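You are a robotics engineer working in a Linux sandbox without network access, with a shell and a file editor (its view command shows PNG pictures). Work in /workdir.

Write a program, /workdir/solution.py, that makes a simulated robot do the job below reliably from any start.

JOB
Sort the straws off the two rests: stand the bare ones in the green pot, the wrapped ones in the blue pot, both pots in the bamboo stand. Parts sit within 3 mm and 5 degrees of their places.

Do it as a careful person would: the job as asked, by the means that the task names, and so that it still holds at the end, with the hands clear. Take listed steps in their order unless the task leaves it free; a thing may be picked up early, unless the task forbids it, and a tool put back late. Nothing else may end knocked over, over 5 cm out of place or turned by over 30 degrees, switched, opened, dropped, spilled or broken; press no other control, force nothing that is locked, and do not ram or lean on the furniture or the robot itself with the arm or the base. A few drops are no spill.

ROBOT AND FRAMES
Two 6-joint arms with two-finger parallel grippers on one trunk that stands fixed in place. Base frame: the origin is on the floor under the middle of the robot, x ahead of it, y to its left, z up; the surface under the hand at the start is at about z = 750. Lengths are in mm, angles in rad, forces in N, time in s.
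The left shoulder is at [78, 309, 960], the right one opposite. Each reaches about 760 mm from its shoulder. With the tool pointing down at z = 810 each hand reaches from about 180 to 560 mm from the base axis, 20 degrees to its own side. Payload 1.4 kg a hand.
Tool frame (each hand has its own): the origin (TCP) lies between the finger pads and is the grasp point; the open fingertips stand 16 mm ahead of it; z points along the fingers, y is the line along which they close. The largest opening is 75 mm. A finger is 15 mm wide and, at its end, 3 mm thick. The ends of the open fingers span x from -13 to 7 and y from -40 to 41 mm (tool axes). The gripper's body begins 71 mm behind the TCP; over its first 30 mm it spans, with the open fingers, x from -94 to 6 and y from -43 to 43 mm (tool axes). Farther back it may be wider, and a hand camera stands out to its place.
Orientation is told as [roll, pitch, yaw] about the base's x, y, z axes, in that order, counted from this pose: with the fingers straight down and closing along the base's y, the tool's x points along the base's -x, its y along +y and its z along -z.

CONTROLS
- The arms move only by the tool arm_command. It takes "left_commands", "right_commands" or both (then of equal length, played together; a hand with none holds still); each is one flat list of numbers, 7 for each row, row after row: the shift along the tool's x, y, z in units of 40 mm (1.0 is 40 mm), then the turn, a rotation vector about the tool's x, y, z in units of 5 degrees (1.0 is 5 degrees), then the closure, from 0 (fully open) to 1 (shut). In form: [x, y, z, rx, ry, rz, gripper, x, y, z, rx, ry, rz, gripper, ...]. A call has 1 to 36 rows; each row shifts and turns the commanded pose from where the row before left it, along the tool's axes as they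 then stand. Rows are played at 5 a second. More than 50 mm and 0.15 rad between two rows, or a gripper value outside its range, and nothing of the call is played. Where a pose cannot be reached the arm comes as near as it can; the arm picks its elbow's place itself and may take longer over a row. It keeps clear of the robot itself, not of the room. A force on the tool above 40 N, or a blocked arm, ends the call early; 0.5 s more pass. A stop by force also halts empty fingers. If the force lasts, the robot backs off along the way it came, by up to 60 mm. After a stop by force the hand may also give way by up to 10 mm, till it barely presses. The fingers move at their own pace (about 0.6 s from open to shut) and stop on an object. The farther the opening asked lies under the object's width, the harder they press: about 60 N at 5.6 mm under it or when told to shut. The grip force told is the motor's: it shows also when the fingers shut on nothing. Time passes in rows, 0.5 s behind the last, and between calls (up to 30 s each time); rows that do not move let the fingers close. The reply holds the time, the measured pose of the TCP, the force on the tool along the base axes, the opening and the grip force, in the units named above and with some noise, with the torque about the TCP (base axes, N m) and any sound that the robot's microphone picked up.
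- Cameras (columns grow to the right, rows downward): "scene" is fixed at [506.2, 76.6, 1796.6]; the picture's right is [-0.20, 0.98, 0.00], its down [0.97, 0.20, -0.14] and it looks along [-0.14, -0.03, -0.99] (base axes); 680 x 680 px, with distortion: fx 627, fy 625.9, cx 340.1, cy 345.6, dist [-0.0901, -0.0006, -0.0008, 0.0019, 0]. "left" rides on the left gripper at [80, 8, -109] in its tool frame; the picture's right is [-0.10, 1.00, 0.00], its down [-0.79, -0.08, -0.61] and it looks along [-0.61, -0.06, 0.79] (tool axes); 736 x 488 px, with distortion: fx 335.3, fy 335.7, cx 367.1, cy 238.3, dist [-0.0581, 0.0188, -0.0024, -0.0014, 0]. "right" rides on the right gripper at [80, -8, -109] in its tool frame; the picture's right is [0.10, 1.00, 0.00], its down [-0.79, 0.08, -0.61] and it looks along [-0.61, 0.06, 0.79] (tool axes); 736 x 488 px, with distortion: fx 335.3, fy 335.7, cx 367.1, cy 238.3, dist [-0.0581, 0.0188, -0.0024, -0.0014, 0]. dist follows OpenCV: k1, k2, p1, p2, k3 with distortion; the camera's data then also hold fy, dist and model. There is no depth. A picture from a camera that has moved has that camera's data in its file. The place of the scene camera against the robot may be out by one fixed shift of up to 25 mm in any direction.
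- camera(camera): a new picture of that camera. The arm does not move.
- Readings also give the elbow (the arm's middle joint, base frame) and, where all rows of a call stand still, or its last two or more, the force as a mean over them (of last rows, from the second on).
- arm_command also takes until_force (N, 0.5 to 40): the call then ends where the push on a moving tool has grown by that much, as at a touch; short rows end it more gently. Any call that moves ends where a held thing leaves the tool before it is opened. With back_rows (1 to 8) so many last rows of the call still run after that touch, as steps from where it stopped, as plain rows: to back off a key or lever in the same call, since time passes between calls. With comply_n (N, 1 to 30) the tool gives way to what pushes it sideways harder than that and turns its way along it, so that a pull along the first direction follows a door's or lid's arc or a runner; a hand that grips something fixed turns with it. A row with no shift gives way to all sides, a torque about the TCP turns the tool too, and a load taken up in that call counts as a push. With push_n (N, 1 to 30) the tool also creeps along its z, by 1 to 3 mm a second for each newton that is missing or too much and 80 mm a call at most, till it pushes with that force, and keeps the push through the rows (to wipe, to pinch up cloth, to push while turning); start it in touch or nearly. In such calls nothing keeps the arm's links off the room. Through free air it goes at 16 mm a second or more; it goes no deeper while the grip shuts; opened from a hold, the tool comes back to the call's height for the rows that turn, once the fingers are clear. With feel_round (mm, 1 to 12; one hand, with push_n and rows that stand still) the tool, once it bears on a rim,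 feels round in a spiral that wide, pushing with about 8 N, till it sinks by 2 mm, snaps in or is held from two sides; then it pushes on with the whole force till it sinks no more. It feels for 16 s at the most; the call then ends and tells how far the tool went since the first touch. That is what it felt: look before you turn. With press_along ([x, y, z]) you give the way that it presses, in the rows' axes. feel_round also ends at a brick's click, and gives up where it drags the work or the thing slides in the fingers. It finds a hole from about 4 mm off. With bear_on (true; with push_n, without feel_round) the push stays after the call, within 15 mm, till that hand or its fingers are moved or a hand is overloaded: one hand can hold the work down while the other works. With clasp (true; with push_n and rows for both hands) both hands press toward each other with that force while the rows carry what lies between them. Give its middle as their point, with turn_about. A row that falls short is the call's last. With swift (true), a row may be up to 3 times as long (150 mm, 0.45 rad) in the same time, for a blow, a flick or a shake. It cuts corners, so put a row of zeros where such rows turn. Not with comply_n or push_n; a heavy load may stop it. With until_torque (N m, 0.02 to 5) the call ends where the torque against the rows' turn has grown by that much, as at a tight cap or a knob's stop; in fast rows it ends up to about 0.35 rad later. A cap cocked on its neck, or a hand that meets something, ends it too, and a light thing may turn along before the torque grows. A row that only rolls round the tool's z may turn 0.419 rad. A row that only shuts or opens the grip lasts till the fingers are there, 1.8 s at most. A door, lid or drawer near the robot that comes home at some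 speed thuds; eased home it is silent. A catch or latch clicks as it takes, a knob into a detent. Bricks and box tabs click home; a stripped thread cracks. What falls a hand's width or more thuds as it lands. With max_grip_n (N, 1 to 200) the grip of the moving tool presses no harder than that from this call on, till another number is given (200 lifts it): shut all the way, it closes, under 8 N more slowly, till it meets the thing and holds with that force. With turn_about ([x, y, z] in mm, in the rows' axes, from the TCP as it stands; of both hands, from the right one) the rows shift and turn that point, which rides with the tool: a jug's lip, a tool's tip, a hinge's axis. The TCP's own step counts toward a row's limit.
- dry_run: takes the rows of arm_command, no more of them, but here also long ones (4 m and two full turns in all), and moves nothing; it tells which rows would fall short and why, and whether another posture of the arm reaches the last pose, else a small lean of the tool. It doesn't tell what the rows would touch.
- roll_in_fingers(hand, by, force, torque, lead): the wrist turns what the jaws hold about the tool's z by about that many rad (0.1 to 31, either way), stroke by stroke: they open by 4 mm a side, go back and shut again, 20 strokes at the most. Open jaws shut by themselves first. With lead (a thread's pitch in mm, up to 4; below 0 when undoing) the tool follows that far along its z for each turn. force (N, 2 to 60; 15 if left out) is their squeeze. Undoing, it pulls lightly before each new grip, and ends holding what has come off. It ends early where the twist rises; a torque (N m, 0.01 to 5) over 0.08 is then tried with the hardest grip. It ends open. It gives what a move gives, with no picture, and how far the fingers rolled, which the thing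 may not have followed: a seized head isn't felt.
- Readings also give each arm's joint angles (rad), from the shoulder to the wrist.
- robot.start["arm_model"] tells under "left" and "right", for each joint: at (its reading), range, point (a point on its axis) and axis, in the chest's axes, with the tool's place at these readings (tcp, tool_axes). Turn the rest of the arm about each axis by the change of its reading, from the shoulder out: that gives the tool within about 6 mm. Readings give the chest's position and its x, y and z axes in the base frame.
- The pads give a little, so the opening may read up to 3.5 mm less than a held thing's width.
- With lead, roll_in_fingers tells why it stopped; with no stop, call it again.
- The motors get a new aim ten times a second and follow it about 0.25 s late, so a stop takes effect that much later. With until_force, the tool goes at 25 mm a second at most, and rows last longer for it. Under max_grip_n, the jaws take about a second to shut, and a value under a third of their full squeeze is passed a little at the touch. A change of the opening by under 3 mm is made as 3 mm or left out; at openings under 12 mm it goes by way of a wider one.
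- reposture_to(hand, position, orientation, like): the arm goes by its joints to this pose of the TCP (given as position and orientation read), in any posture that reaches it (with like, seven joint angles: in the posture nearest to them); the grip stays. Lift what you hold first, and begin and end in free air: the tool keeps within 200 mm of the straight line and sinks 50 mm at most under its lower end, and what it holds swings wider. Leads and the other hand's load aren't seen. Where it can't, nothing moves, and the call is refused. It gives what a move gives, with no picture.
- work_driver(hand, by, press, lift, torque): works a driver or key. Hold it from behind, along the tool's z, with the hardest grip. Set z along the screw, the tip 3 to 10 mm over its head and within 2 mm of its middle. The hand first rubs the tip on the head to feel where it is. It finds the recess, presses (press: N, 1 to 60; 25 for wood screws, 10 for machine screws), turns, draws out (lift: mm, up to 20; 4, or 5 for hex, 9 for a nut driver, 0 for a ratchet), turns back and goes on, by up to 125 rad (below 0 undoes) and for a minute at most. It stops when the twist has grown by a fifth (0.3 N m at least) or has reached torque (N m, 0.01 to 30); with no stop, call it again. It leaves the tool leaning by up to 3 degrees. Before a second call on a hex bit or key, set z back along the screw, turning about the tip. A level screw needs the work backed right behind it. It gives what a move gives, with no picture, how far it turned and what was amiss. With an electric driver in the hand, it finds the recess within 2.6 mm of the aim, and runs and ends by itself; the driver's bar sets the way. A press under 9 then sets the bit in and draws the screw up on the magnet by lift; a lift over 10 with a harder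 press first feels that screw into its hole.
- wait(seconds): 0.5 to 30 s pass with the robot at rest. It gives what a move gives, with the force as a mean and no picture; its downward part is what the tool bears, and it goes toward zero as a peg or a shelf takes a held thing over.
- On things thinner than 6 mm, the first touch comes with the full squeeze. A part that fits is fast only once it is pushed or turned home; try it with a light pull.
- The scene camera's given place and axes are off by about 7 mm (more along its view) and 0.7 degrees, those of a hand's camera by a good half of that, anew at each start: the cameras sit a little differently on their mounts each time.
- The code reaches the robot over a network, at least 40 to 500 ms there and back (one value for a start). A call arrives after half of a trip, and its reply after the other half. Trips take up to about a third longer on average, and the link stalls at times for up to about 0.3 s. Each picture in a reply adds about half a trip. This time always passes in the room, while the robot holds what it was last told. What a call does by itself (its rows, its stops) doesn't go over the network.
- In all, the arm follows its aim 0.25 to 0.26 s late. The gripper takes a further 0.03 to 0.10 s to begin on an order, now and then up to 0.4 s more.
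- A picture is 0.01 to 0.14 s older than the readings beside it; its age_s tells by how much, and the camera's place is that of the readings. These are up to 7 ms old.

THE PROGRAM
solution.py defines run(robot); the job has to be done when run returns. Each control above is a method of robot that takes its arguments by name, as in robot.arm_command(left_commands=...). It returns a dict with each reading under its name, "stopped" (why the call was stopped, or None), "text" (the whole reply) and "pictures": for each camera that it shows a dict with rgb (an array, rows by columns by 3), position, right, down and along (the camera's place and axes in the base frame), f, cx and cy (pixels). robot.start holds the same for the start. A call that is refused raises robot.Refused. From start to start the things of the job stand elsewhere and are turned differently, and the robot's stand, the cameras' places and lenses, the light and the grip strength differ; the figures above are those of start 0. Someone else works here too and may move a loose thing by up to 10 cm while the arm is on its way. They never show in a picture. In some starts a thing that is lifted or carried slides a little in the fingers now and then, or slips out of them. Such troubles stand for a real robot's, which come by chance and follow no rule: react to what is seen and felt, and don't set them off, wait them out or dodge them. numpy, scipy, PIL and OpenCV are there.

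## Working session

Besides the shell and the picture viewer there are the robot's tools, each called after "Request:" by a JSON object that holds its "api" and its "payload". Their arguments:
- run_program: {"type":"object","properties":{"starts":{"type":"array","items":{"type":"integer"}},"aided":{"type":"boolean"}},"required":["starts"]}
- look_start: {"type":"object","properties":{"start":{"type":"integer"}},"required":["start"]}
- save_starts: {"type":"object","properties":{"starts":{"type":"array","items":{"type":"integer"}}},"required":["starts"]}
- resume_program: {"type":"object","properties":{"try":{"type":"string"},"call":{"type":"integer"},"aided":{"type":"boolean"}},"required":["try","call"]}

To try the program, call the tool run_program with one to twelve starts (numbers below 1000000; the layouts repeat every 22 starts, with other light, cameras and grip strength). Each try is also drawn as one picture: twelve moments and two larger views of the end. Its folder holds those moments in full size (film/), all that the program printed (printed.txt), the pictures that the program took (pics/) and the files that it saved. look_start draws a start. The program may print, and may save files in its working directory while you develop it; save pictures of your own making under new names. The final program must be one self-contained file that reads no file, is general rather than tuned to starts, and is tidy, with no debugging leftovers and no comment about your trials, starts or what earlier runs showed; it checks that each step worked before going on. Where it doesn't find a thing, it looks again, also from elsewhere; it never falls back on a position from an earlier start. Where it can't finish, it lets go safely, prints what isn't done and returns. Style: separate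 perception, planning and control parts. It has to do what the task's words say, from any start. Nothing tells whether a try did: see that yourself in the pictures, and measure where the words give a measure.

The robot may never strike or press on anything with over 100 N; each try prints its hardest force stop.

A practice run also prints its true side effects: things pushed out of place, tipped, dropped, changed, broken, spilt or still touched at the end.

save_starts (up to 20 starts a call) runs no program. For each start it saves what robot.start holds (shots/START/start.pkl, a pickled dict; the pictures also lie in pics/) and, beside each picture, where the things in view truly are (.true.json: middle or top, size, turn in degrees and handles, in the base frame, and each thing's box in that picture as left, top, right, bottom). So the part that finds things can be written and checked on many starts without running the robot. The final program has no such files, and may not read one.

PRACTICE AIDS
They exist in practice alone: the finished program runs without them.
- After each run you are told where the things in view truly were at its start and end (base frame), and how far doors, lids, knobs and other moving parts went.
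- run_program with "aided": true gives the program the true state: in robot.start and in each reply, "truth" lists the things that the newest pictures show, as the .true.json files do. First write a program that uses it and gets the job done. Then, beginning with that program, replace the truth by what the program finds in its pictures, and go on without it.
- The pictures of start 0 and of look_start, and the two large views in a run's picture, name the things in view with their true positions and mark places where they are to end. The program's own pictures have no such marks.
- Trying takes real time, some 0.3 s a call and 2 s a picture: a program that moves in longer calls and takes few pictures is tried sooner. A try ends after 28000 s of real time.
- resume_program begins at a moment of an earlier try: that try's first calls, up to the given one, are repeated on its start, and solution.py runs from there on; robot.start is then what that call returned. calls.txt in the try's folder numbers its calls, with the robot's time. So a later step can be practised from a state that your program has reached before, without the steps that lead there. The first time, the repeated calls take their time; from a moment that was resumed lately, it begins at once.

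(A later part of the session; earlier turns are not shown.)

Request:
{"api": "run_program", "payload": {"starts": [2011,2012,2013,2014,2015,2016,2017,2018,2019,2020,2021,2022]}}

```text
start 2011: the program ran to its end; ended at 829 s after 363 calls; force stops 0; side effects: none; picture: runs/030_start2011/film.png
truly, at the start (base frame, mm): green paper pot middle [623.0, -72.0, 824.0], turned 38.0 degrees; bare straw middle [471.0, 280.0, 771.0], turned -89.0 degrees; bare straw middle [462.0, 373.0, 771.0], turned -89.0 degrees; bare straw middle [488.0, -294.0, 771.0], turned -119.0 degrees; bare straw middle [443.0, -375.0, 771.0], turned -119.0 degrees; bare straw middle [462.0, 218.0, 771.0], turned -89.0 degrees; bare straw middle [482.0, -326.0, 771.0], turned -119.0 degrees; bare straw middle [456.0, 311.0, 771.0], turned -89.0 degrees; blue paper pot middle [683.0, 71.0, 824.0], turned 164.0 degrees; sleeved straw middle [468.0, 342.0, 772.0], turned -89.0 degrees; sleeved straw middle [441.0, -410.0, 772.0], turned -119.0 degrees; sleeved straw middle [464.0, 249.0, 772.0], turned -89.0 degrees; sleeved straw middle [516.0, -274.0, 772.0], turned -119.0 degrees; sleeved straw middle [467.0, -353.0, 772.0], turned -119.0 degrees; straw rest middle [472.0, -338.0, 761.0], turned -119.0 degrees; straw rest middle [464.0, 296.0, 761.0], turned -89.0 degrees
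truly, at the end (base frame, mm): green paper pot middle [444.0, -91.0, 832.0], turned 45.0 degrees; bare straw middle [448.0, -113.0, 859.0], turned -110.0 degrees; bare straw middle [452.0, -108.0, 858.0], turned -104.0 degrees; bare straw middle [464.0, -89.0, 859.0], turned -42.0 degrees; bare straw middle [463.0, -81.0, 859.0], turned -63.0 degrees; bare straw middle [455.0, -101.0, 856.0], turned -119.0 degrees; bare straw middle [448.0, -72.0, 857.0], turned -63.0 degrees; bare straw middle [463.0, -97.0, 857.0], turned -105.0 degrees; blue paper pot middle [445.0, 32.0, 832.0], turned 134.0 degrees; sleeved straw middle [463.0, 24.0, 866.0], turned -149.0 degrees; sleeved straw middle [452.0, 11.0, 867.0], turned -109.0 degrees; sleeved straw middle [462.0, 15.0, 869.0], turned -140.0 degrees; sleeved straw middle [454.0, 19.0, 868.0], turned -109.0 degrees; sleeved straw middle [440.0, 11.0, 866.0], turned -108.0 degrees; straw rest middle [472.0, -338.0, 761.0], turned -119.0 degrees; straw rest middle [464.0, 295.0, 761.0], turned -89.0 degrees
Done.

start 2012: the program ran to its end; ended at 1250 s after 512 calls; force stops 0; side effects: none; picture: runs/030_start2012/film.png
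truly, at the start (base frame, mm): green paper pot middle [630.0, -97.0, 824.0], turned -33.0 degrees; bare straw middle [541.0, 179.0, 771.0], turned -90.0 degrees; bare straw middle [535.0, 272.0, 771.0], turned -90.0 degrees; bare straw middle [557.0, -276.0, 771.0], turned -94.0 degrees; bare straw middle [551.0, -369.0, 771.0], turned -94.0 degrees; bare straw middle [531.0, 117.0, 771.0], turned -90.0 degrees; bare straw middle [565.0, -308.0, 771.0], turned -94.0 degrees; bare straw middle [527.0, 210.0, 771.0], turned -90.0 degrees; blue paper pot middle [726.0, 36.0, 824.0], turned -158.0 degrees; sleeved straw middle [541.0, 241.0, 772.0], turned -90.0 degrees; sleeved straw middle [564.0, -401.0, 772.0], turned -94.0 degrees; sleeved straw middle [534.0, 148.0, 772.0], turned -90.0 degrees; sleeved straw middle [574.0, -246.0, 772.0], turned -94.0 degrees; sleeved straw middle [564.0, -339.0, 772.0], turned -94.0 degrees; straw rest middle [535.0, 195.0, 761.0], turned -90.0 degrees
truly, at the end (base frame, mm): green paper pot middle [496.0, -142.0, 832.0], turned -32.0 degrees; bare straw middle [477.0, -138.0, 857.0], turned -123.0 degrees; bare straw middle [504.0, -119.0, 860.0], turned -121.0 degrees; bare straw middle [508.0, -148.0, 856.0], turned -56.0 degrees; bare straw middle [515.0, -141.0, 858.0], turned -61.0 degrees; bare straw middle [519.0, -134.0, 860.0], turned -126.0 degrees; bare straw middle [513.0, -128.0, 859.0], turned -68.0 degrees; bare straw middle [484.0, -127.0, 857.0], turned -162.0 degrees; blue paper pot middle [493.0, -16.0, 832.0], turned 172.0 degrees; sleeved straw middle [465.0, -4.0, 872.0], turned -131.0 degrees; sleeved straw middle [474.0, -32.0, 870.0], turned -116.0 degrees; sleeved straw middle [479.0, -38.0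, 870.0], turned -131.0 degrees; sleeved straw middle [475.0, -23.0, 866.0], turned -127.0 degrees; sleeved straw middle [468.0, -17.0, 869.0], turned -111.0 degrees
Trouble: the blue pot slipped out of the left hand
Done.

start 2013: the program ran to its end; ended at 1051 s after 521 calls; force stops 0; side effects: none; picture: runs/030_start2013/film.png
truly, at the start (base frame, mm): green paper pot middle [721.0, -92.0, 824.0], turned -155.0 degrees; bare straw middle [522.0, 238.0, 771.0], turned -91.0 degrees; bare straw middle [517.0, 331.0, 771.0], turned -91.0 degrees; bare straw middle [559.0, -223.0, 771.0], turned -88.0 degrees; bare straw middle [562.0, -316.0, 771.0], turned -88.0 degrees; bare straw middle [510.0, 176.0, 771.0], turned -91.0 degrees; bare straw middle [570.0, -254.0, 771.0], turned -88.0 degrees; bare straw middle [508.0, 269.0, 771.0], turned -91.0 degrees; blue paper pot middle [625.0, 57.0, 824.0], turned 56.0 degrees; sleeved straw middle [522.0, 300.0, 772.0], turned -91.0 degrees; sleeved straw middle [578.0, -346.0, 772.0], turned -88.0 degrees; sleeved straw middle [514.0, 207.0, 772.0], turned -91.0 degrees; sleeved straw middle [572.0, -192.0, 772.0], turned -88.0 degrees; sleeved straw middle [571.0, -285.0, 772.0], turned -88.0 degrees; bamboo stand middle [495.0, -30.0, 765.0], turned -90.0 degrees; straw rest middle [516.0, 254.0, 761.0], turned -91.0 degrees
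truly, at the end (base frame, mm): green paper pot middle [495.0, -92.0, 832.0], turned 177.0 degrees; bare straw middle [509.0, -80.0, 857.0], turned -133.0 degrees; bare straw middle [512.0, -106.0, 859.0], turned -128.0 degrees; bare straw middle [505.0, -87.0, 857.0], turned -94.0 degrees; bare straw middle [510.0, -94.0, 857.0], turned -89.0 degrees; bare straw middle [507.0, -100.0, 858.0], turned -85.0 degrees; bare straw middle [521.0, -99.0, 861.0], turned -135.0 degrees; blue paper pot middle [494.0, 32.0, 832.0], turned 55.0 degrees; sleeved straw middle [476.0, 51.0, 870.0], turned -118.0 degrees; sleeved straw middle [484.0, 46.0, 866.0], turned -17.0 degrees; sleeved straw middle [503.0, 54.0, 869.0], turned -108.0 degrees; sleeved straw middle [495.0, 46.0, 867.0], turned -52.0 degrees; sleeved straw middle [489.0, 53.0, 867.0], turned -42.0 degrees
Trouble: the blue pot is out of reach
Done.

start 2014: the program ran to its end; ended at 730 s after 364 calls; force stops 0; side effects: none; picture: runs/030_start2014/film.png
truly, at the start (base frame, mm): green paper pot middle [587.0, -139.0, 824.0], turned 94.0 degrees; bare straw middle [411.0, 187.0, 771.0], turned -88.0 degrees; bare straw middle [402.0, 280.0, 771.0], turned -88.0 degrees; bare straw middle [457.0, -310.0, 771.0], turned -93.0 degrees; bare straw middle [451.0, -403.0, 771.0], turned -93.0 degrees; bare straw middle [402.0, 125.0, 771.0], turned -88.0 degrees; bare straw middle [465.0, -342.0, 771.0], turned -93.0 degrees; bare straw middle [396.0, 217.0, 771.0], turned -88.0 degrees; blue paper pot middle [491.0, -22.0, 824.0], turned -98.0 degrees; sleeved straw middle [408.0, 249.0, 772.0], turned -88.0 degrees; sleeved straw middle [465.0, -435.0, 772.0], turned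 -93.0 degrees; sleeved straw middle [404.0, 156.0, 772.0], turned -88.0 degrees; sleeved straw middle [473.0, -280.0, 772.0], turned -93.0 degrees; sleeved straw middle [463.0, -373.0, 772.0], turned -93.0 degrees; straw rest middle [404.0, 202.0, 761.0], turned -88.0 degrees; straw rest middle [461.0, -357.0, 761.0], turned -93.0 degrees
truly, at the end (base frame, mm): green paper pot middle [346.0, -143.0, 832.0], turned 138.0 degrees; bare straw middle [344.0, -121.0, 859.0], turned -55.0 degrees; bare straw middle [369.0, -152.0, 861.0], turned -56.0 degrees; bare straw middle [360.0, -136.0, 856.0], turned -25.0 degrees; bare straw middle [350.0, -132.0, 857.0], turned -20.0 degrees; bare straw middle [350.0, -125.0, 857.0], turned -40.0 degrees; bare straw middle [357.0, -126.0, 859.0], turned -19.0 degrees; bare straw middle [369.0, -139.0, 860.0], turned -55.0 degrees; blue paper pot middle [345.0, -17.0, 832.0], turned -110.0 degrees; sleeved straw middle [350.0, -37.0, 866.0], turned -139.0 degrees; sleeved straw middle [367.0, -18.0, 868.0], turned -68.0 degrees; sleeved straw middle [354.0, -30.0, 866.0], turned -139.0 degrees; sleeved straw middle [364.0, -26.0, 867.0], turned -63.0 degrees; sleeved straw middle [368.0, -6.0, 869.0], turned -66.0 degrees; straw rest middle [461.0, -358.0, 761.0], turned -93.0 degrees
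Done.

start 2015: the program ran to its end; ended at 1105 s after 451 calls; force stops 0; side effects: none; picture: runs/030_start2015/film.png
truly, at the start (base frame, mm): green paper pot middle [704.0, -136.0, 824.0], turned -8.0 degrees; bare straw middle [529.0, 234.0, 771.0], turned -90.0 degrees; bare straw middle [523.0, 327.0, 771.0], turned -90.0 degrees; bare straw middle [543.0, -290.0, 771.0], turned -100.0 degrees; bare straw middle [528.0, -382.0, 771.0], turned -100.0 degrees; bare straw middle [518.0, 172.0, 771.0], turned -90.0 degrees; bare straw middle [548.0, -322.0, 771.0], turned -100.0 degrees; bare straw middle [515.0, 265.0, 771.0], turned -90.0 degrees; blue paper pot middle [692.0, 9.0, 824.0], turned 85.0 degrees; sleeved straw middle [528.0, 296.0, 772.0], turned -90.0 degrees; sleeved straw middle [537.0, -415.0, 772.0], turned -100.0 degrees; sleeved straw middle [521.0, 203.0, 772.0], turned -90.0 degrees; sleeved straw middle [563.0, -262.0, 772.0], turned -100.0 degrees; sleeved straw middle [543.0, -353.0, 772.0], turned -100.0 degrees; straw rest middle [523.0, 250.0, 761.0], turned -90.0 degrees; straw rest middle [543.0, -337.0, 761.0], turned -100.0 degrees
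truly, at the end (base frame, mm): green paper pot middle [494.0, -92.0, 832.0], turned -15.0 degrees; bare straw middle [489.0, -72.0, 858.0], turned -138.0 degrees; bare straw middle [505.0, -70.0, 860.0], turned -131.0 degrees; bare straw middle [500.0, -88.0, 858.0], turned -88.0 degrees; bare straw middle [512.0, -86.0, 857.0], turned -86.0 degrees; bare straw middle [480.0, -84.0, 857.0], turned -124.0 degrees; bare straw middle [506.0, -83.0, 856.0], turned -93.0 degrees; bare straw middle [498.0, -71.0, 860.0], turned -134.0 degrees; blue paper pot middle [495.0, 34.0, 832.0], turned 102.0 degrees; sleeved straw middle [488.0, 11.0, 869.0], turned -96.0 degrees; sleeved straw middle [469.0, 31.0, 870.0], turned -63.0 degrees; sleeved straw middle [496.0, 13.0, 867.0], turned -103.0 degrees; sleeved straw middle [513.0, 26.0, 866.0], turned -66.0 degrees; sleeved straw middle [468.0, 22.0, 871.0], turned -59.0 degrees
Done.

start 2016: the program ran to its end; ended at 836 s after 364 calls; force stops 0; side effects: none; picture: runs/030_start2016/film.png
truly, at the start (base frame, mm): green paper pot middle [643.0, -100.0, 824.0], turned -30.0 degrees; bare straw middle [478.0, 282.0, 771.0], turned -85.0 degrees; bare straw middle [463.0, 374.0, 771.0], turned -85.0 degrees; bare straw middle [470.0, -249.0, 771.0], turned -102.0 degrees; bare straw middle [450.0, -340.0, 771.0], turned -102.0 degrees; bare straw middle [473.0, 219.0, 771.0], turned -85.0 degrees; bare straw middle [473.0, -281.0, 771.0], turned -102.0 degrees; bare straw middle [461.0, 311.0, 771.0], turned -85.0 degrees; blue paper pot middle [621.0, 52.0, 824.0], turned 13.0 degrees; sleeved straw middle [471.0, 343.0, 772.0], turned -85.0 degrees; sleeved straw middle [458.0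, -373.0, 772.0], turned -102.0 degrees; sleeved straw middle [473.0, 250.0, 772.0], turned -85.0 degrees; sleeved straw middle [491.0, -221.0, 772.0], turned -102.0 degrees; sleeved straw middle [467.0, -311.0, 772.0], turned -102.0 degrees; straw rest middle [470.0, 297.0, 761.0], turned -85.0 degrees; straw rest middle [467.0, -296.0, 761.0], turned -102.0 degrees
truly, at the end (base frame, mm): green paper pot middle [444.0, -43.0, 832.0], turned 17.0 degrees; bare straw middle [443.0, -23.0, 859.0], turned -88.0 degrees; bare straw middle [435.0, -26.0, 858.0], turned -75.0 degrees; bare straw middle [458.0, -35.0, 859.0], turned -19.0 degrees; bare straw middle [456.0, -21.0, 861.0], turned -20.0 degrees; bare straw middle [446.0, -30.0, 857.0], turned -79.0 degrees; bare straw middle [448.0, -16.0, 862.0], turned -66.0 degrees; bare straw middle [430.0, -32.0, 857.0], turned -79.0 degrees; blue paper pot middle [444.0, 83.0, 832.0], turned -1.0 degrees; sleeved straw middle [462.0, 62.0, 871.0], turned -118.0 degrees; sleeved straw middle [453.0, 69.0, 868.0], turned -68.0 degrees; sleeved straw middle [463.0, 81.0, 866.0], turned -126.0 degrees; sleeved straw middle [456.0, 77.0, 867.0], turned -71.0 degrees; sleeved straw middle [461.0, 71.0, 868.0], turned -94.0 degrees; straw rest middle [467.0, -296.0, 761.0], turned -102.0 degrees; straw rest middle [470.0, 297.0, 761.0], turned -85.0 degrees
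Done.

start 2017: the program ran to its end; ended at 795 s after 373 calls; force stops 0; side effects: none; picture: runs/030_start2017/film.png
truly, at the start (base frame, mm): green paper pot middle [647.0, -70.0, 824.0], turned -51.0 degrees; bare straw middle [489.0, 233.0, 771.0], turned -90.0 degrees; bare straw middle [484.0, 326.0, 771.0], turned -90.0 degrees; bare straw middle [446.0, -270.0, 771.0], turned -93.0 degrees; bare straw middle [441.0, -363.0, 771.0], turned -93.0 degrees; bare straw middle [478.0, 171.0, 771.0], turned -90.0 degrees; bare straw middle [454.0, -302.0, 771.0], turned -93.0 degrees; bare straw middle [475.0, 264.0, 771.0], turned -90.0 degrees; blue paper pot middle [670.0, 71.0, 824.0], turned 2.0 degrees; sleeved straw middle [489.0, 295.0, 772.0], turned -90.0 degrees; sleeved straw middle [454.0, -395.0, 772.0], turned -93.0 degrees; sleeved straw middle [481.0, 202.0, 772.0], turned -90.0 degrees; sleeved straw middle [462.0, -240.0, 772.0], turned -93.0 degrees; sleeved straw middle [453.0, -333.0, 772.0], turned -93.0 degrees; straw rest middle [451.0, -317.0, 761.0], turned -93.0 degrees; bamboo stand middle [445.0, -30.0, 765.0], turned -90.0 degrees
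truly, at the end (base frame, mm): green paper pot middle [446.0, -93.0, 832.0], turned -46.0 degrees; bare straw middle [458.0, -78.0, 860.0], turned -119.0 degrees; bare straw middle [451.0, -111.0, 857.0], turned -116.0 degrees; bare straw middle [463.0, -90.0, 857.0], turned -70.0 degrees; bare straw middle [466.0, -96.0, 858.0], turned -59.0 degrees; bare straw middle [459.0, -84.0, 860.0], turned -110.0 degrees; bare straw middle [466.0, -81.0, 860.0], turned -75.0 degrees; bare straw middle [456.0, -71.0, 860.0], turned -125.0 degrees; blue paper pot middle [444.0, 34.0, 832.0], turned -26.0 degrees; sleeved straw middle [463.0, 21.0, 868.0], turned -141.0 degrees; sleeved straw middle [457.0, 17.0, 867.0], turned -96.0 degrees; sleeved straw middle [451.0, 11.0, 868.0], turned -134.0 degrees; sleeved straw middle [449.0, 19.0, 868.0], turned -88.0 degrees; sleeved straw middle [463.0, 29.0, 866.0], turned -91.0 degrees; straw rest middle [451.0, -317.0, 761.0], turned -93.0 degrees
Done.

start 2018: the program ran to its end; ended at 794 s after 406 calls; force stops 0; side effects: none; picture: runs/030_start2018/film.png
truly, at the start (base frame, mm): green paper pot middle [609.0, -40.0, 824.0], turned -1.0 degrees; bare straw middle [470.0, 243.0, 771.0], turned -91.0 degrees; bare straw middle [466.0, 336.0, 771.0], turned -91.0 degrees; bare straw middle [451.0, -177.0, 771.0], turned -92.0 degrees; bare straw middle [447.0, -270.0, 771.0], turned -92.0 degrees; bare straw middle [459.0, 181.0, 772.0], turned -91.0 degrees; bare straw middle [460.0, -208.0, 771.0], turned -92.0 degrees; bare straw middle [457.0, 274.0, 771.0], turned -91.0 degrees; blue paper pot middle [588.0, 72.0, 824.0], turned -66.0 degrees; sleeved straw middle [471.0,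 305.0, 772.0], turned -91.0 degrees; sleeved straw middle [461.0, -301.0, 772.0], turned -92.0 degrees; sleeved straw middle [462.0, 212.0, 772.0], turned -91.0 degrees; sleeved straw middle [467.0, -146.0, 772.0], turned -92.0 degrees; sleeved straw middle [459.0, -239.0, 772.0], turned -92.0 degrees; straw rest middle [456.0, -224.0, 761.0], turned -92.0 degrees; bamboo stand middle [445.0, 20.0, 765.0], turned -90.0 degrees
truly, at the end (base frame, mm): green paper pot middle [445.0, -42.0, 832.0], turned -33.0 degrees; bare straw middle [454.0, -57.0, 858.0], turned -132.0 degrees; bare straw middle [448.0, -61.0, 858.0], turned -156.0 degrees; bare straw middle [457.0, -50.0, 857.0], turned -107.0 degrees; bare straw middle [467.0, -37.0, 860.0], turned -97.0 degrees; bare straw middle [448.0, -53.0, 858.0], turned -134.0 degrees; bare straw middle [464.0, -52.0, 858.0], turned -80.0 degrees; bare straw middle [441.0, -62.0, 858.0], turned -143.0 degrees; blue paper pot middle [445.0, 82.0, 832.0], turned -72.0 degrees; sleeved straw middle [467.0, 71.0, 869.0], turned -117.0 degrees; sleeved straw middle [460.0, 95.0, 866.0], turned -67.0 degrees; sleeved straw middle [468.0, 85.0, 868.0], turned -120.0 degrees; sleeved straw middle [455.0, 90.0, 867.0], turned -52.0 degrees; sleeved straw middle [460.0, 84.0, 868.0], turned -52.0 degrees
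Done.

start 2019: the program ran to its end; ended at 827 s after 430 calls; force stops 0; side effects: none; picture: runs/030_start2019/film.png
truly, at the start (base frame, mm): green paper pot middle [606.0, -198.0, 824.0], turned 68.0 degrees; bare straw middle [529.0, 94.0, 771.0], turned -89.0 degrees; bare straw middle [521.0, 187.0, 771.0], turned -89.0 degrees; bare straw middle [453.0, -392.0, 771.0], turned -69.0 degrees; bare straw middle [486.0, -479.0, 771.0], turned -69.0 degrees; bare straw middle [520.0, 32.0, 772.0], turned -89.0 degrees; bare straw middle [473.0, -418.0, 771.0], turned -69.0 degrees; bare straw middle [514.0, 125.0, 771.0], turned -89.0 degrees; blue paper pot middle [642.0, -85.0, 824.0], turned 3.0 degrees; sleeved straw middle [527.0, 156.0, 772.0], turned -89.0 degrees; sleeved straw middle [511.0, -503.0, 772.0], turned -69.0 degrees; sleeved straw middle [522.0, 63.0, 772.0], turned -89.0 degrees; sleeved straw middle [455.0, -358.0, 772.0], turned -69.0 degrees; sleeved straw middle [485.0, -447.0, 772.0], turned -69.0 degrees; straw rest middle [476.0, -433.0, 761.0], turned -69.0 degrees; straw rest middle [523.0, 110.0, 761.0], turned -89.0 degrees
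truly, at the end (base frame, mm): green paper pot middle [445.0, -192.0, 832.0], turned 9.0 degrees; bare straw middle [461.0, -183.0, 857.0], turned 170.0 degrees; bare straw middle [467.0, -201.0, 860.0], turned 156.0 degrees; bare straw middle [457.0, -213.0, 861.0], turned -134.0 degrees; bare straw middle [455.0, -205.0, 856.0], turned -131.0 degrees; bare straw middle [458.0, -190.0, 859.0], turned 174.0 degrees; bare straw middle [465.0, -191.0, 858.0], turned -140.0 degrees; bare straw middle [460.0, -199.0, 860.0], turned 167.0 degrees; blue paper pot middle [443.0, -67.0, 832.0], turned -16.0 degrees; sleeved straw middle [464.0, -81.0, 869.0], turned -144.0 degrees; sleeved straw middle [463.0, -64.0, 866.0], turned -82.0 degrees; sleeved straw middle [456.0, -67.0, 867.0], turned -138.0 degrees; sleeved straw middle [463.0, -56.0, 867.0], turned -115.0 degrees; sleeved straw middle [459.0, -74.0, 867.0], turned -106.0 degrees; straw rest middle [476.0, -433.0, 761.0], turned -69.0 degrees
Done.

start 2020: the program ran to its end; ended at 833 s after 443 calls; force stops 0; side effects: none; picture: runs/030_start2020/film.png
truly, at the start (base frame, mm): green paper pot middle [695.0, -161.0, 824.0], turned -153.0 degrees; bare straw middle [489.0, 180.0, 771.0], turned -91.0 degrees; bare straw middle [484.0, 273.0, 771.0], turned -91.0 degrees; bare straw middle [467.0, -321.0, 771.0], turned -95.0 degrees; bare straw middle [459.0, -414.0, 771.0], turned -95.0 degrees; bare straw middle [477.0, 118.0, 771.0], turned -91.0 degrees; bare straw middle [474.0, -353.0, 771.0], turned -95.0 degrees; bare straw middle [475.0, 211.0, 771.0], turned -91.0 degrees; blue paper pot middle [575.0, -99.0, 824.0], turned 8.0 degrees; sleeved straw middle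 [489.0, 242.0, 772.0], turned -91.0 degrees; sleeved straw middle [471.0, -446.0, 772.0], turned -95.0 degrees; sleeved straw middle [481.0, 149.0, 772.0], turned -91.0 degrees; sleeved straw middle [484.0, -292.0, 772.0], turned -95.0 degrees; sleeved straw middle [472.0, -384.0, 772.0], turned -95.0 degrees; straw rest middle [483.0, 195.0, 761.0], turned -91.0 degrees; straw rest middle [470.0, -368.0, 761.0], turned -95.0 degrees
truly, at the end (base frame, mm): green paper pot middle [445.0, -142.0, 832.0], turned 161.0 degrees; bare straw middle [466.0, -145.0, 860.0], turned -179.0 degrees; bare straw middle [431.0, -152.0, 857.0], turned 175.0 degrees; bare straw middle [465.0, -154.0, 860.0], turned -121.0 degrees; bare straw middle [456.0, -154.0, 857.0], turned -134.0 degrees; bare straw middle [460.0, -149.0, 860.0], turned 178.0 degrees; bare straw middle [453.0, -161.0, 859.0], turned -117.0 degrees; bare straw middle [471.0, -140.0, 860.0], turned 167.0 degrees; blue paper pot middle [443.0, -17.0, 832.0], turned 15.0 degrees; sleeved straw middle [463.0, -33.0, 870.0], turned -123.0 degrees; sleeved straw middle [456.0, -20.0, 867.0], turned -77.0 degrees; sleeved straw middle [463.0, -15.0, 866.0], turned -130.0 degrees; sleeved straw middle [464.0, -23.0, 867.0], turned -88.0 degrees; sleeved straw middle [456.0, -28.0, 868.0], turned -79.0 degrees; straw rest middle [470.0, -368.0, 761.0], turned -95.0 degrees
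Done.

start 2021: the program ran to its end; ended at 782 s after 392 calls; force stops 0; side effects: none; picture: runs/030_start2021/film.png
truly, at the start (base frame, mm): green paper pot middle [516.0, -146.0, 824.0], turned -170.0 degrees; bare straw middle [391.0, 179.0, 771.0], turned -90.0 degrees; bare straw middle [385.0, 272.0, 771.0], turned -90.0 degrees; bare straw middle [365.0, -348.0, 771.0], turned -76.0 degrees; bare straw middle [388.0, -438.0, 771.0], turned -76.0 degrees; bare straw middle [381.0, 117.0, 771.0], turned -90.0 degrees; bare straw middle [382.0, -376.0, 771.0], turned -76.0 degrees; bare straw middle [377.0, 210.0, 771.0], turned -90.0 degrees; blue paper pot middle [489.0, -12.0, 824.0], turned 123.0 degrees; sleeved straw middle [391.0, 241.0, 772.0], turned -90.0 degrees; sleeved straw middle [409.0, -465.0, 772.0], turned -76.0 degrees; sleeved straw middle [384.0, 148.0, 772.0], turned -90.0 degrees; sleeved straw middle [372.0, -314.0, 772.0], turned -76.0 degrees; sleeved straw middle [390.0, -406.0, 772.0], turned -76.0 degrees; straw rest middle [383.0, -391.0, 761.0], turned -76.0 degrees; bamboo stand middle [345.0, -80.0, 765.0], turned -90.0 degrees
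truly, at the end (base frame, mm): green paper pot middle [344.0, -143.0, 832.0], turned -140.0 degrees; bare straw middle [354.0, -159.0, 858.0], turned -94.0 degrees; bare straw middle [340.0, -123.0, 857.0], turned -89.0 degrees; bare straw middle [365.0, -134.0, 860.0], turned -37.0 degrees; bare straw middle [356.0, -136.0, 858.0], turned -25.0 degrees; bare straw middle [345.0, -157.0, 856.0], turned -77.0 degrees; bare straw middle [351.0, -123.0, 858.0], turned -45.0 degrees; bare straw middle [351.0, -166.0, 860.0], turned -93.0 degrees; blue paper pot middle [345.0, -16.0, 832.0], turned 95.0 degrees; sleeved straw middle [356.0, -42.0, 870.0], turned -156.0 degrees; sleeved straw middle [360.0, -21.0, 868.0], turned -77.0 degrees; sleeved straw middle [335.0, -34.0, 866.0], turned -156.0 degrees; sleeved straw middle [362.0, -29.0, 866.0], turned -81.0 degrees; sleeved straw middle [367.0, -18.0, 867.0], turned -101.0 degrees; straw rest middle [383.0, -391.0, 761.0], turned -76.0 degrees
Done.

start 2022: the program ran to its end; ended at 857 s after 389 calls; force stops 0; side effects: none; picture: runs/030_start2022/film.png
truly, at the start (base frame, mm): green paper pot middle [623.0, -221.0, 824.0], turned -164.0 degrees; bare straw middle [494.0, 133.0, 771.0], turned -85.0 degrees; bare straw middle [481.0, 225.0, 771.0], turned -85.0 degrees; bare straw middle [453.0, -402.0, 771.0], turned -99.0 degrees; bare straw middle [439.0, -494.0, 771.0], turned -99.0 degrees; bare straw middle [489.0, 70.0, 771.0], turned -85.0 degrees; bare straw middle [458.0, -435.0, 771.0], turned -99.0 degrees; bare straw middle [478.0, 163.0, 771.0], turned -85.0 degrees; blue paper pot middle [616.0, -108.0, 824.0], turned 1.0 degrees; sleeved straw middle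 [488.0, 195.0, 772.0], turned -85.0 degrees; sleeved straw middle [449.0, -527.0, 772.0], turned -99.0 degrees; sleeved straw middle [489.0, 102.0, 772.0], turned -85.0 degrees; sleeved straw middle [473.0, -374.0, 772.0], turned -99.0 degrees; sleeved straw middle [454.0, -465.0, 772.0], turned -99.0 degrees; straw rest middle [487.0, 148.0, 761.0], turned -85.0 degrees; straw rest middle [453.0, -449.0, 761.0], turned -99.0 degrees
truly, at the end (base frame, mm): green paper pot middle [446.0, -193.0, 832.0], turned 147.0 degrees; bare straw middle [461.0, -188.0, 857.0], turned 162.0 degrees; bare straw middle [471.0, -188.0, 861.0], turned -175.0 degrees; bare straw middle [445.0, -212.0, 857.0], turned -127.0 degrees; bare straw middle [455.0, -203.0, 859.0], turned -128.0 degrees; bare straw middle [464.0, -197.0, 860.0], turned 173.0 degrees; bare straw middle [452.0, -210.0, 857.0], turned -137.0 degrees; bare straw middle [462.0, -205.0, 858.0], turned -165.0 degrees; blue paper pot middle [445.0, -68.0, 832.0], turned -6.0 degrees; sleeved straw middle [454.0, -80.0, 866.0], turned -134.0 degrees; sleeved straw middle [467.0, -73.0, 869.0], turned -89.0 degrees; sleeved straw middle [449.0, -89.0, 867.0], turned -116.0 degrees; sleeved straw middle [471.0, -65.0, 870.0], turned -89.0 degrees; sleeved straw middle [463.0, -81.0, 867.0], turned -103.0 degrees; straw rest middle [453.0, -450.0, 761.0], turned -99.0 degrees
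Done.
```

View /workdir/runs/030_start2012/film.png

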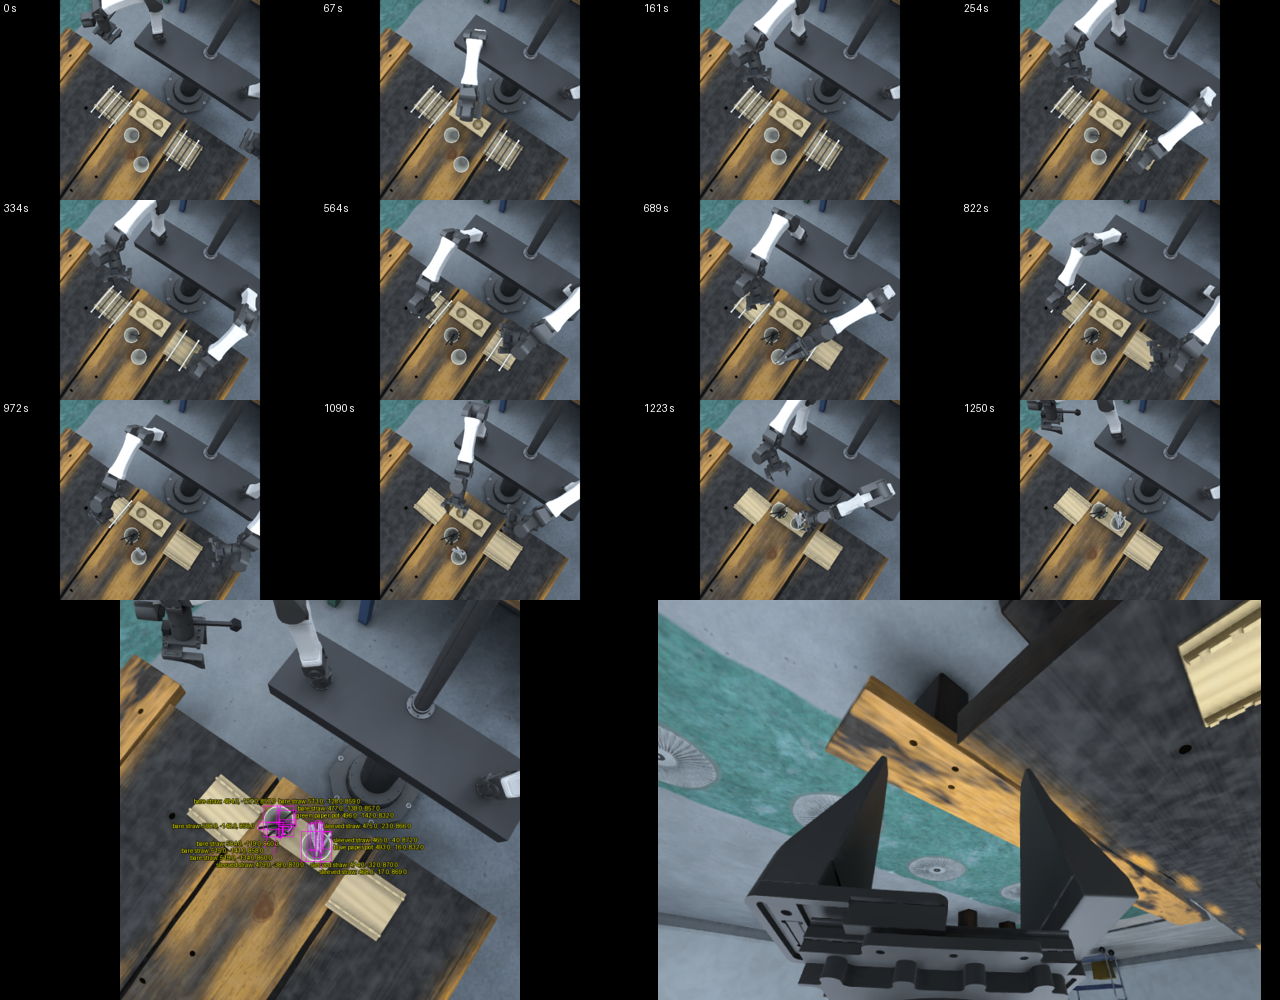

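```bash
cd /workdir/runs/030_start2012; cat calls.txt | sed -n 20,150p | awk '{printf "%s %s %s;",$1,$2,substr($4,1,1)}'; echo; cat calls.txt | sed -n 400,512p | awk '{printf "%s %s %s;",$1,$2,substr($4,1,1)}'; echo; ls pics | grep png | tr '\n' ' ' | sed 's/.png//g'; cat pics/$(ls pics | grep json | sed -n 30p); cat ../../dev/v.py
```

```text
20 47.3 a;21 47.8 c;22 51.1 a;23 51.7 c;24 58.9 a;25 62.8 a;26 63.4 c;27 67.2 a;28 67.7 c;29 71.2 a;30 71.6 c;31 75.1 a;32 75.6 c;33 82.1 a;34 89.4 a;35 95.5 a;36 96.1 c;37 98.8 a;38 99.3 c;39 101.7 a;40 102.2 c;41 104.2 a;42 105.8 a;43 108.0 a;44 109.6 a;45 111.1 a;46 112.7 a;47 114.3 a;48 116.6 a;49 118.3 a;50 121.1 a;51 123.1 a;52 124.6 a;53 128.5 a;54 130.2 a;55 134.2 a;56 142.1 a;57 148.2 a;58 148.7 c;59 161.4 a;60 166.4 a;61 166.9 c;62 169.4 a;63 171.2 a;64 173.2 a;65 176.3 a;66 179.1 a;67 186.5 a;68 187.0 c;69 187.7 c;70 190.3 a;71 190.8 c;72 193.7 a;73 194.1 c;74 194.8 c;75 197.3 a;76 199.6 a;77 207.8 a;78 208.2 c;79 210.7 a;80 212.6 a;81 214.6 a;82 216.3 a;83 218.0 a;84 221.1 a;85 223.8 a;86 232.2 a;87 232.8 c;88 233.5 c;89 236.6 a;90 237.0 c;91 239.7 a;92 240.3 c;93 240.9 c;94 243.3 a;95 245.6 a;96 254.4 a;97 256.2 a;98 256.8 c;99 258.2 c;100 260.3 a;101 262.2 a;102 264.0 a;103 267.4 a;104 270.3 a;105 278.4 a;106 278.9 c;107 279.5 c;108 282.3 a;109 282.7 c;110 285.6 a;111 286.1 c;112 286.9 c;113 289.4 a;114 291.7 a;115 307.0 a;116 308.5 a;117 309.0 c;118 311.1 a;119 311.6 c;120 314.9 c;121 316.9 a;122 317.3 c;123 319.2 a;124 321.1 a;125 323.1 a;126 326.4 a;127 329.2 a;128 333.9 a;129 334.3 c;130 336.6 a;131 338.3 a;132 340.1 a;133 342.7 a;134 344.6 a;135 345.1 c;136 347.4 a;137 349.2 a;138 351.2 a;139 354.6 a;140 357.5 a;141 361.9 a;142 362.4 c;143 367.1 a;144 367.7 c;145 368.4 c;146 371.2 a;147 371.6 c;148 372.4 c;149 375.4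 a;150 375.8 c;
400 1007.1 a;401 1007.6 c;402 1010.0 a;403 1011.9 a;404 1013.9 a;405 1017.0 a;406 1019.8 a;407 1028.7 a;408 1030.0 a;409 1030.4 c;410 1031.2 c;411 1035.2 a;412 1035.7 c;413 1038.5 a;414 1039.0 c;415 1039.7 c;416 1042.0 a;417 1044.3 a;418 1050.7 a;419 1059.4 a;420 1061.8 a;421 1062.3 c;422 1083.3 a;423 1089.8 a;424 1090.3 c;425 1092.3 a;426 1092.8 c;427 1094.6 a;428 1095.0 c;429 1097.6 a;430 1098.0 c;431 1100.3 a;432 1100.9 c;433 1103.5 a;434 1105.0 a;435 1106.6 a;436 1108.8 a;437 1110.4 a;438 1112.8 a;439 1115.4 a;440 1117.0 a;441 1121.1 a;442 1121.5 c;443 1122.2 c;444 1124.2 a;445 1126.2 a;446 1126.6 c;447 1127.4 c;448 1130.1 a;449 1130.6 c;450 1131.5 c;451 1133.8 a;452 1134.3 c;453 1135.1 c;454 1137.4 a;455 1141.4 a;456 1141.8 c;457 1142.8 c;458 1145.4 a;459 1152.2 a;460 1155.1 a;461 1155.7 c;462 1157.7 a;463 1158.3 c;464 1160.3 a;465 1160.8 c;466 1162.8 a;467 1163.4 c;468 1166.0 a;469 1166.5 c;470 1168.8 a;471 1169.2 c;472 1171.2 a;473 1172.8 a;474 1174.5 a;475 1176.1 a;476 1178.5 a;477 1180.2 a;478 1181.7 a;479 1183.3 a;480 1184.9 a;481 1187.1 a;482 1188.6 a;483 1191.3 a;484 1194.5 a;485 1196.1 a;486 1201.5 a;487 1202.0 c;488 1202.7 c;489 1204.8 a;490 1206.5 a;491 1207.1 c;492 1207.8 c;493 1209.8 a;494 1211.3 a;495 1213.5 a;496 1213.9 c;497 1214.6 c;498 1216.6 a;499 1218.2 a;500 1219.8 a;501 1221.3 a;502 1223.3 a;503 1223.9 c;504 1224.5 c;505 1227.0 a;506 1231.0 a;507 1231.5 c;508 1232.4 c;509 1235.0 a;510 1243.2 a;511 1249.4 a;512 1249.8 c;
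000_left 000_right 000_scene 001_left 003_left 006_left 008_left 010_right 012_right 015_right 017_right 018_scene 021_left 023_left 026_left 028_left 032_right 035_right 037_right 040_right 047_left 049_left 052_left 075_scene 079_left 088_left 089_right 091_scene 093_left 094_right 099_left 109_left 111_right 113_scene 115_left 116_right 122_left 123_scene 131_left 132_right 134_scene 136_left 137_right 143_scene 145_left 146_scene 148_scene 155_left 162_left 170_scene 172_left 173_right 175_scene 176_right 178_left 179_right 185_right 196_right 203_right 213_right 214_left 216_scene 218_right 219_left 224_right 231_right 239_right 246_right 247_left 250_scene 252_right 253_left 257_scene 259_right 266_right 273_right 281_right 282_left 284_scene 286_right 287_left 293_scene 296_left 304_left 305_right 307_scene 309_left 310_right 314_scene 316_left 317_scene 324_left 330_left 339_left 340_right 342_scene 344_left 345_right 350_right 359_right 367_right 375_right 376_left 378_scene 380_right 381_left 387_right 394_right 404_right 412_right 413_left 415_scene 417_right 418_left 423_scene 425_right 433_right 440_right 449_right 450_left 452_scene 454_right 455_left 461_scene 464_scene 466_scene 468_right 470_right 472_right 482_right 483_left 486_right 487_left 489_right 490_left 492_right 493_left 496_right 497_left 502_scene 504_scene 506_scene 508_left 510_left 512_left 528_left 529_right 532_left 533_right 537_left 538_right 545_left 546_right 549_left 550_right 554_scene {"position": [347.9, -374.4, 1049.7], "right": [-0.7399, 0.6723, -0.0234], "down": [0.0835, 0.1265, 0.9885], "along": [0.6674, 0.7294, -0.1498], "f": 335.3, "cx": 367.1, "cy": 238.3, "fy": 335.7, "dist": [-0.0581, 0.0188, -0.0024, -0.0014, 0], "model": "radial", "age_s": 0.025}from lib import *
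run=sys.argv[1];L=loadlog(run);ims=[];sc=float(sys.argv[3])
for i in map(int,sys.argv[4:]):
    while not L[i]['pictures']: i+=1
    for c,p in L[i]['pictures'].items():
        im=p['rgb'][:,:,::-1].copy();cv2.putText(im,f'{i} {c}',(5,25),0,0.8,(0,0,255),2);ims.append(cv2.resize(im,None,fx=sc,fy=sc,interpolation=cv2.INTER_AREA))
montage(ims,'/workdir/view/a.png',int(sys.argv[2]))
```

```bash
cd /workdir; cat > solution.py <<'EOF'
def run(robot):
    s=robot.start
    print([l for l in s['text'].split('\n') if l.startswith(('left_pos','left_grip','left_fing','left_ori','left_force')) or not l.startswith(('left','right','chest'))])
    for i in range(4):
        r=robot.wait(seconds=0.5);print(r['left_grip_width'],r['left_finger_force'])
    for c in ('left','right'):
        r=robot.camera(camera=c);print([(t['name'],t['centre'],t['tilt']) for t in r['truth'] if 'blue' in t['name']])
EOF
```

```text
(no output)
```

Request:
{"api": "resume_program", "payload": {"try": "030_start2012", "call": 49, "aided": true}}

```text
start 2012: the program ran to its end; ended at 126 s after 6 calls; force stops 0; side effects: none; picture: runs/031_start2012/film.png
truly, at the start (base frame, mm): green paper pot middle [630.0, -97.0, 824.0], turned -33.0 degrees; bare straw middle [541.0, 179.0, 771.0], turned -90.0 degrees; bare straw middle [535.0, 272.0, 771.0], turned -90.0 degrees; bare straw middle [557.0, -276.0, 771.0], turned -94.0 degrees; bare straw middle [551.0, -369.0, 771.0], turned -94.0 degrees; bare straw middle [531.0, 117.0, 771.0], turned -90.0 degrees; bare straw middle [565.0, -308.0, 771.0], turned -94.0 degrees; bare straw middle [527.0, 210.0, 771.0], turned -90.0 degrees; blue paper pot middle [726.0, 36.0, 824.0], turned -158.0 degrees; sleeved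 straw middle [541.0, 241.0, 772.0], turned -90.0 degrees; sleeved straw middle [564.0, -401.0, 772.0], turned -94.0 degrees; sleeved straw middle [534.0, 148.0, 772.0], turned -90.0 degrees; sleeved straw middle [574.0, -246.0, 772.0], turned -94.0 degrees; sleeved straw middle [564.0, -339.0, 772.0], turned -94.0 degrees; straw rest middle [535.0, 195.0, 761.0], turned -90.0 degrees
truly, at the end (base frame, mm): green paper pot middle [630.0, -97.0, 824.0], turned -33.0 degrees; bare straw middle [541.0, 179.0, 771.0], turned -90.0 degrees; bare straw middle [535.0, 272.0, 771.0], turned -90.0 degrees; bare straw middle [557.0, -276.0, 771.0], turned -94.0 degrees; bare straw middle [551.0, -369.0, 771.0], turned -94.0 degrees; bare straw middle [531.0, 117.0, 771.0], turned -90.0 degrees; bare straw middle [565.0, -308.0, 771.0], turned -94.0 degrees; bare straw middle [527.0, 210.0, 771.0], turned -90.0 degrees; blue paper pot middle [728.0, 33.0, 824.0], turned -164.0 degrees; sleeved straw middle [541.0, 241.0, 772.0], turned -90.0 degrees; sleeved straw middle [564.0, -401.0, 772.0], turned -94.0 degrees; sleeved straw middle [534.0, 148.0, 772.0], turned -90.0 degrees; sleeved straw middle [574.0, -246.0, 772.0], turned -94.0 degrees; sleeved straw middle [564.0, -339.0, 772.0], turned -94.0 degrees; bamboo stand middle [495.0, -80.0, 765.0], turned -90.0 degrees; straw rest middle [562.0, -323.0, 761.0], turned -94.0 degrees
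['clock: 118.3', 'left_position: [719.4, 39.4, 828.5]', 'left_orientation: [0.061, -1.08, -0.435]', 'left_force: [-0.1, 0.4, 1.2]', 'left_grip_width: 75.0', 'left_finger_force: 0.1']
75.0 0.1
75.0 0.1
75.0 0.0
75.0 0.0
[('blue paper pot', [728.0, 33.0, 824.0], 0)]
[('blue paper pot', [728.0, 33.0, 824.0], 0)]
```

Request:
{"api": "resume_program", "payload": {"try": "030_start2012", "call": 51, "aided": true}}

```text
start 2012: the program ran to its end; ended at 131 s after 6 calls; force stops 0; side effects: sort pot blue is still touched; picture: runs/032_start2012/film.png
truly, at the start (base frame, mm): green paper pot middle [630.0, -97.0, 824.0], turned -33.0 degrees; bare straw middle [541.0, 179.0, 771.0], turned -90.0 degrees; bare straw middle [535.0, 272.0, 771.0], turned -90.0 degrees; bare straw middle [557.0, -276.0, 771.0], turned -94.0 degrees; bare straw middle [551.0, -369.0, 771.0], turned -94.0 degrees; bare straw middle [531.0, 117.0, 771.0], turned -90.0 degrees; bare straw middle [565.0, -308.0, 771.0], turned -94.0 degrees; bare straw middle [527.0, 210.0, 771.0], turned -90.0 degrees; blue paper pot middle [726.0, 36.0, 824.0], turned -158.0 degrees; sleeved straw middle [541.0, 241.0, 772.0], turned -90.0 degrees; sleeved straw middle [564.0, -401.0, 772.0], turned -94.0 degrees; sleeved straw middle [534.0, 148.0, 772.0], turned -90.0 degrees; sleeved straw middle [574.0, -246.0, 772.0], turned -94.0 degrees; sleeved straw middle [564.0, -339.0, 772.0], turned -94.0 degrees; straw rest middle [535.0, 195.0, 761.0], turned -90.0 degrees
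truly, at the end (base frame, mm): green paper pot middle [630.0, -97.0, 824.0], turned -33.0 degrees; bare straw middle [541.0, 179.0, 771.0], turned -90.0 degrees; bare straw middle [535.0, 272.0, 771.0], turned -90.0 degrees; bare straw middle [557.0, -276.0, 771.0], turned -94.0 degrees; bare straw middle [551.0, -369.0, 771.0], turned -94.0 degrees; bare straw middle [531.0, 117.0, 771.0], turned -90.0 degrees; bare straw middle [565.0, -308.0, 771.0], turned -94.0 degrees; bare straw middle [527.0, 210.0, 771.0], turned -90.0 degrees; blue paper pot middle [728.0, 33.0, 835.0], turned -163.0 degrees; sleeved straw middle [541.0, 241.0, 772.0], turned -90.0 degrees; sleeved straw middle [564.0, -401.0, 772.0], turned -94.0 degrees; sleeved straw middle [534.0, 148.0, 772.0], turned -90.0 degrees; sleeved straw middle [574.0, -246.0, 772.0], turned -94.0 degrees; sleeved straw middle [564.0, -339.0, 772.0], turned -94.0 degrees; bamboo stand middle [495.0, -80.0, 765.0], turned -90.0 degrees; straw rest middle [562.0, -323.0, 761.0], turned -94.0 degrees
['clock: 123.1', 'left_position: [718.8, 40.1, 838.3]', 'left_orientation: [0.059, -1.075, -0.433]', 'left_force: [0.8, 0.1, -1.9]', 'left_grip_width: 61.3', 'left_finger_force: 4.0']
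61.3 4.0
61.3 3.9
61.3 3.5
61.3 3.6
[('blue paper pot', [728.0, 33.0, 835.0], 1)]
[('blue paper pot', [728.0, 33.0, 835.0], 1)]
```

Request:
{"api": "resume_program", "payload": {"try": "030_start2012", "call": 52, "aided": true}}

```text
start 2012: the program ran to its end; ended at 132 s after 6 calls; force stops 0; side effects: sort pot blue is still touched; picture: runs/033_start2012/film.png
truly, at the start (base frame, mm): green paper pot middle [630.0, -97.0, 824.0], turned -33.0 degrees; bare straw middle [541.0, 179.0, 771.0], turned -90.0 degrees; bare straw middle [535.0, 272.0, 771.0], turned -90.0 degrees; bare straw middle [557.0, -276.0, 771.0], turned -94.0 degrees; bare straw middle [551.0, -369.0, 771.0], turned -94.0 degrees; bare straw middle [531.0, 117.0, 771.0], turned -90.0 degrees; bare straw middle [565.0, -308.0, 771.0], turned -94.0 degrees; bare straw middle [527.0, 210.0, 771.0], turned -90.0 degrees; blue paper pot middle [726.0, 36.0, 824.0], turned -158.0 degrees; sleeved straw middle [541.0, 241.0, 772.0], turned -90.0 degrees; sleeved straw middle [564.0, -401.0, 772.0], turned -94.0 degrees; sleeved straw middle [534.0, 148.0, 772.0], turned -90.0 degrees; sleeved straw middle [574.0, -246.0, 772.0], turned -94.0 degrees; sleeved straw middle [564.0, -339.0, 772.0], turned -94.0 degrees; straw rest middle [535.0, 195.0, 761.0], turned -90.0 degrees
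truly, at the end (base frame, mm): green paper pot middle [630.0, -97.0, 824.0], turned -33.0 degrees; bare straw middle [541.0, 179.0, 771.0], turned -90.0 degrees; bare straw middle [535.0, 272.0, 771.0], turned -90.0 degrees; bare straw middle [557.0, -276.0, 771.0], turned -94.0 degrees; bare straw middle [551.0, -369.0, 771.0], turned -94.0 degrees; bare straw middle [531.0, 117.0, 771.0], turned -90.0 degrees; bare straw middle [565.0, -308.0, 771.0], turned -94.0 degrees; bare straw middle [527.0, 210.0, 771.0], turned -90.0 degrees; blue paper pot middle [729.0, 33.0, 840.0], turned -163.0 degrees; sleeved straw middle [541.0, 241.0, 772.0], turned -90.0 degrees; sleeved straw middle [564.0, -401.0, 772.0], turned -94.0 degrees; sleeved straw middle [534.0, 148.0, 772.0], turned -90.0 degrees; sleeved straw middle [574.0, -246.0, 772.0], turned -94.0 degrees; sleeved straw middle [564.0, -339.0, 772.0], turned -94.0 degrees; bamboo stand middle [495.0, -80.0, 765.0], turned -90.0 degrees; straw rest middle [562.0, -323.0, 761.0], turned -94.0 degrees
['clock: 124.6', 'left_position: [719.1, 39.6, 843.1]', 'left_orientation: [0.059, -1.079, -0.435]', 'left_force: [5.7, -1.8, -1.3]', 'left_grip_width: 61.3', 'left_finger_force: 4.0']
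61.3 4.0
61.3 3.7
61.3 3.9
61.3 3.4
[('blue paper pot', [729.0, 33.0, 839.0], 1)]
[('blue paper pot', [729.0, 33.0, 839.0], 1)]
```

```bash
cd /workdir; cp dev/final_candidate.py solution.py
```

```text
(no output)
```

```bash
cd /workdir; cat > solution.py <<'EOF'
def run(robot):
    s=robot.start
    print([l for l in s['text'].split('\n') if l.startswith(('left_pos','left_grip','left_fing','left_ori','left_force')) or not l.startswith(('left','right','chest'))],s.get('stopped'))
    for i in range(6):
        r=robot.wait(seconds=0.5);print(r['left_grip_width'],r['left_finger_force'])
    for c in ('left','right'):
        r=robot.camera(camera=c);print([(t['name'],t['centre'],t['tilt']) for t in r['truth'] if 'blue' in t['name']])
EOF
```

```text
(no output)
```

Request:
{"api": "resume_program", "payload": {"try": "030_start2012", "call": 53, "aided": true}}

```text
start 2012: the program ran to its end; ended at 138 s after 8 calls; force stops 0; side effects: sort pot blue is still touched; picture: runs/034_start2012/film.png
truly, at the start (base frame, mm): green paper pot middle [630.0, -97.0, 824.0], turned -33.0 degrees; bare straw middle [541.0, 179.0, 771.0], turned -90.0 degrees; bare straw middle [535.0, 272.0, 771.0], turned -90.0 degrees; bare straw middle [557.0, -276.0, 771.0], turned -94.0 degrees; bare straw middle [551.0, -369.0, 771.0], turned -94.0 degrees; bare straw middle [531.0, 117.0, 771.0], turned -90.0 degrees; bare straw middle [565.0, -308.0, 771.0], turned -94.0 degrees; bare straw middle [527.0, 210.0, 771.0], turned -90.0 degrees; blue paper pot middle [726.0, 36.0, 824.0], turned -158.0 degrees; sleeved straw middle [541.0, 241.0, 772.0], turned -90.0 degrees; sleeved straw middle [564.0, -401.0, 772.0], turned -94.0 degrees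; sleeved straw middle [534.0, 148.0, 772.0], turned -90.0 degrees; sleeved straw middle [574.0, -246.0, 772.0], turned -94.0 degrees; sleeved straw middle [564.0, -339.0, 772.0], turned -94.0 degrees; straw rest middle [535.0, 195.0, 761.0], turned -90.0 degrees
truly, at the end (base frame, mm): green paper pot middle [630.0, -97.0, 824.0], turned -33.0 degrees; bare straw middle [541.0, 179.0, 771.0], turned -90.0 degrees; bare straw middle [535.0, 272.0, 771.0], turned -90.0 degrees; bare straw middle [557.0, -276.0, 771.0], turned -94.0 degrees; bare straw middle [551.0, -369.0, 771.0], turned -94.0 degrees; bare straw middle [531.0, 117.0, 771.0], turned -90.0 degrees; bare straw middle [565.0, -308.0, 771.0], turned -94.0 degrees; bare straw middle [527.0, 210.0, 771.0], turned -90.0 degrees; blue paper pot middle [703.0, 3.0, 839.0], turned -173.0 degrees; sleeved straw middle [541.0, 241.0, 772.0], turned -90.0 degrees; sleeved straw middle [564.0, -401.0, 772.0], turned -94.0 degrees; sleeved straw middle [534.0, 148.0, 772.0], turned -90.0 degrees; sleeved straw middle [574.0, -246.0, 772.0], turned -94.0 degrees; sleeved straw middle [564.0, -339.0, 772.0], turned -94.0 degrees; bamboo stand middle [495.0, -80.0, 765.0], turned -90.0 degrees; straw rest middle [562.0, -323.0, 761.0], turned -94.0 degrees
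['clock: 127.7', 'left_position: [693.7, 9.8, 843.2]', 'left_orientation: [0.043, -1.082, -0.606]', 'left_force: [7.1, -2.3, -1.4]', 'left_grip_width: 61.3', 'left_finger_force: 4.0'] None
61.3 3.9
61.3 3.7
61.3 3.8
61.3 3.3
61.3 3.7
61.3 3.8
[('blue paper pot', [703.0, 3.0, 839.0], 0)]
[('blue paper pot', [703.0, 3.0, 839.0], 0)]
```

```bash
cd /workdir; cp dev/final_candidate.py solution.py
```

```text
(no output)
```

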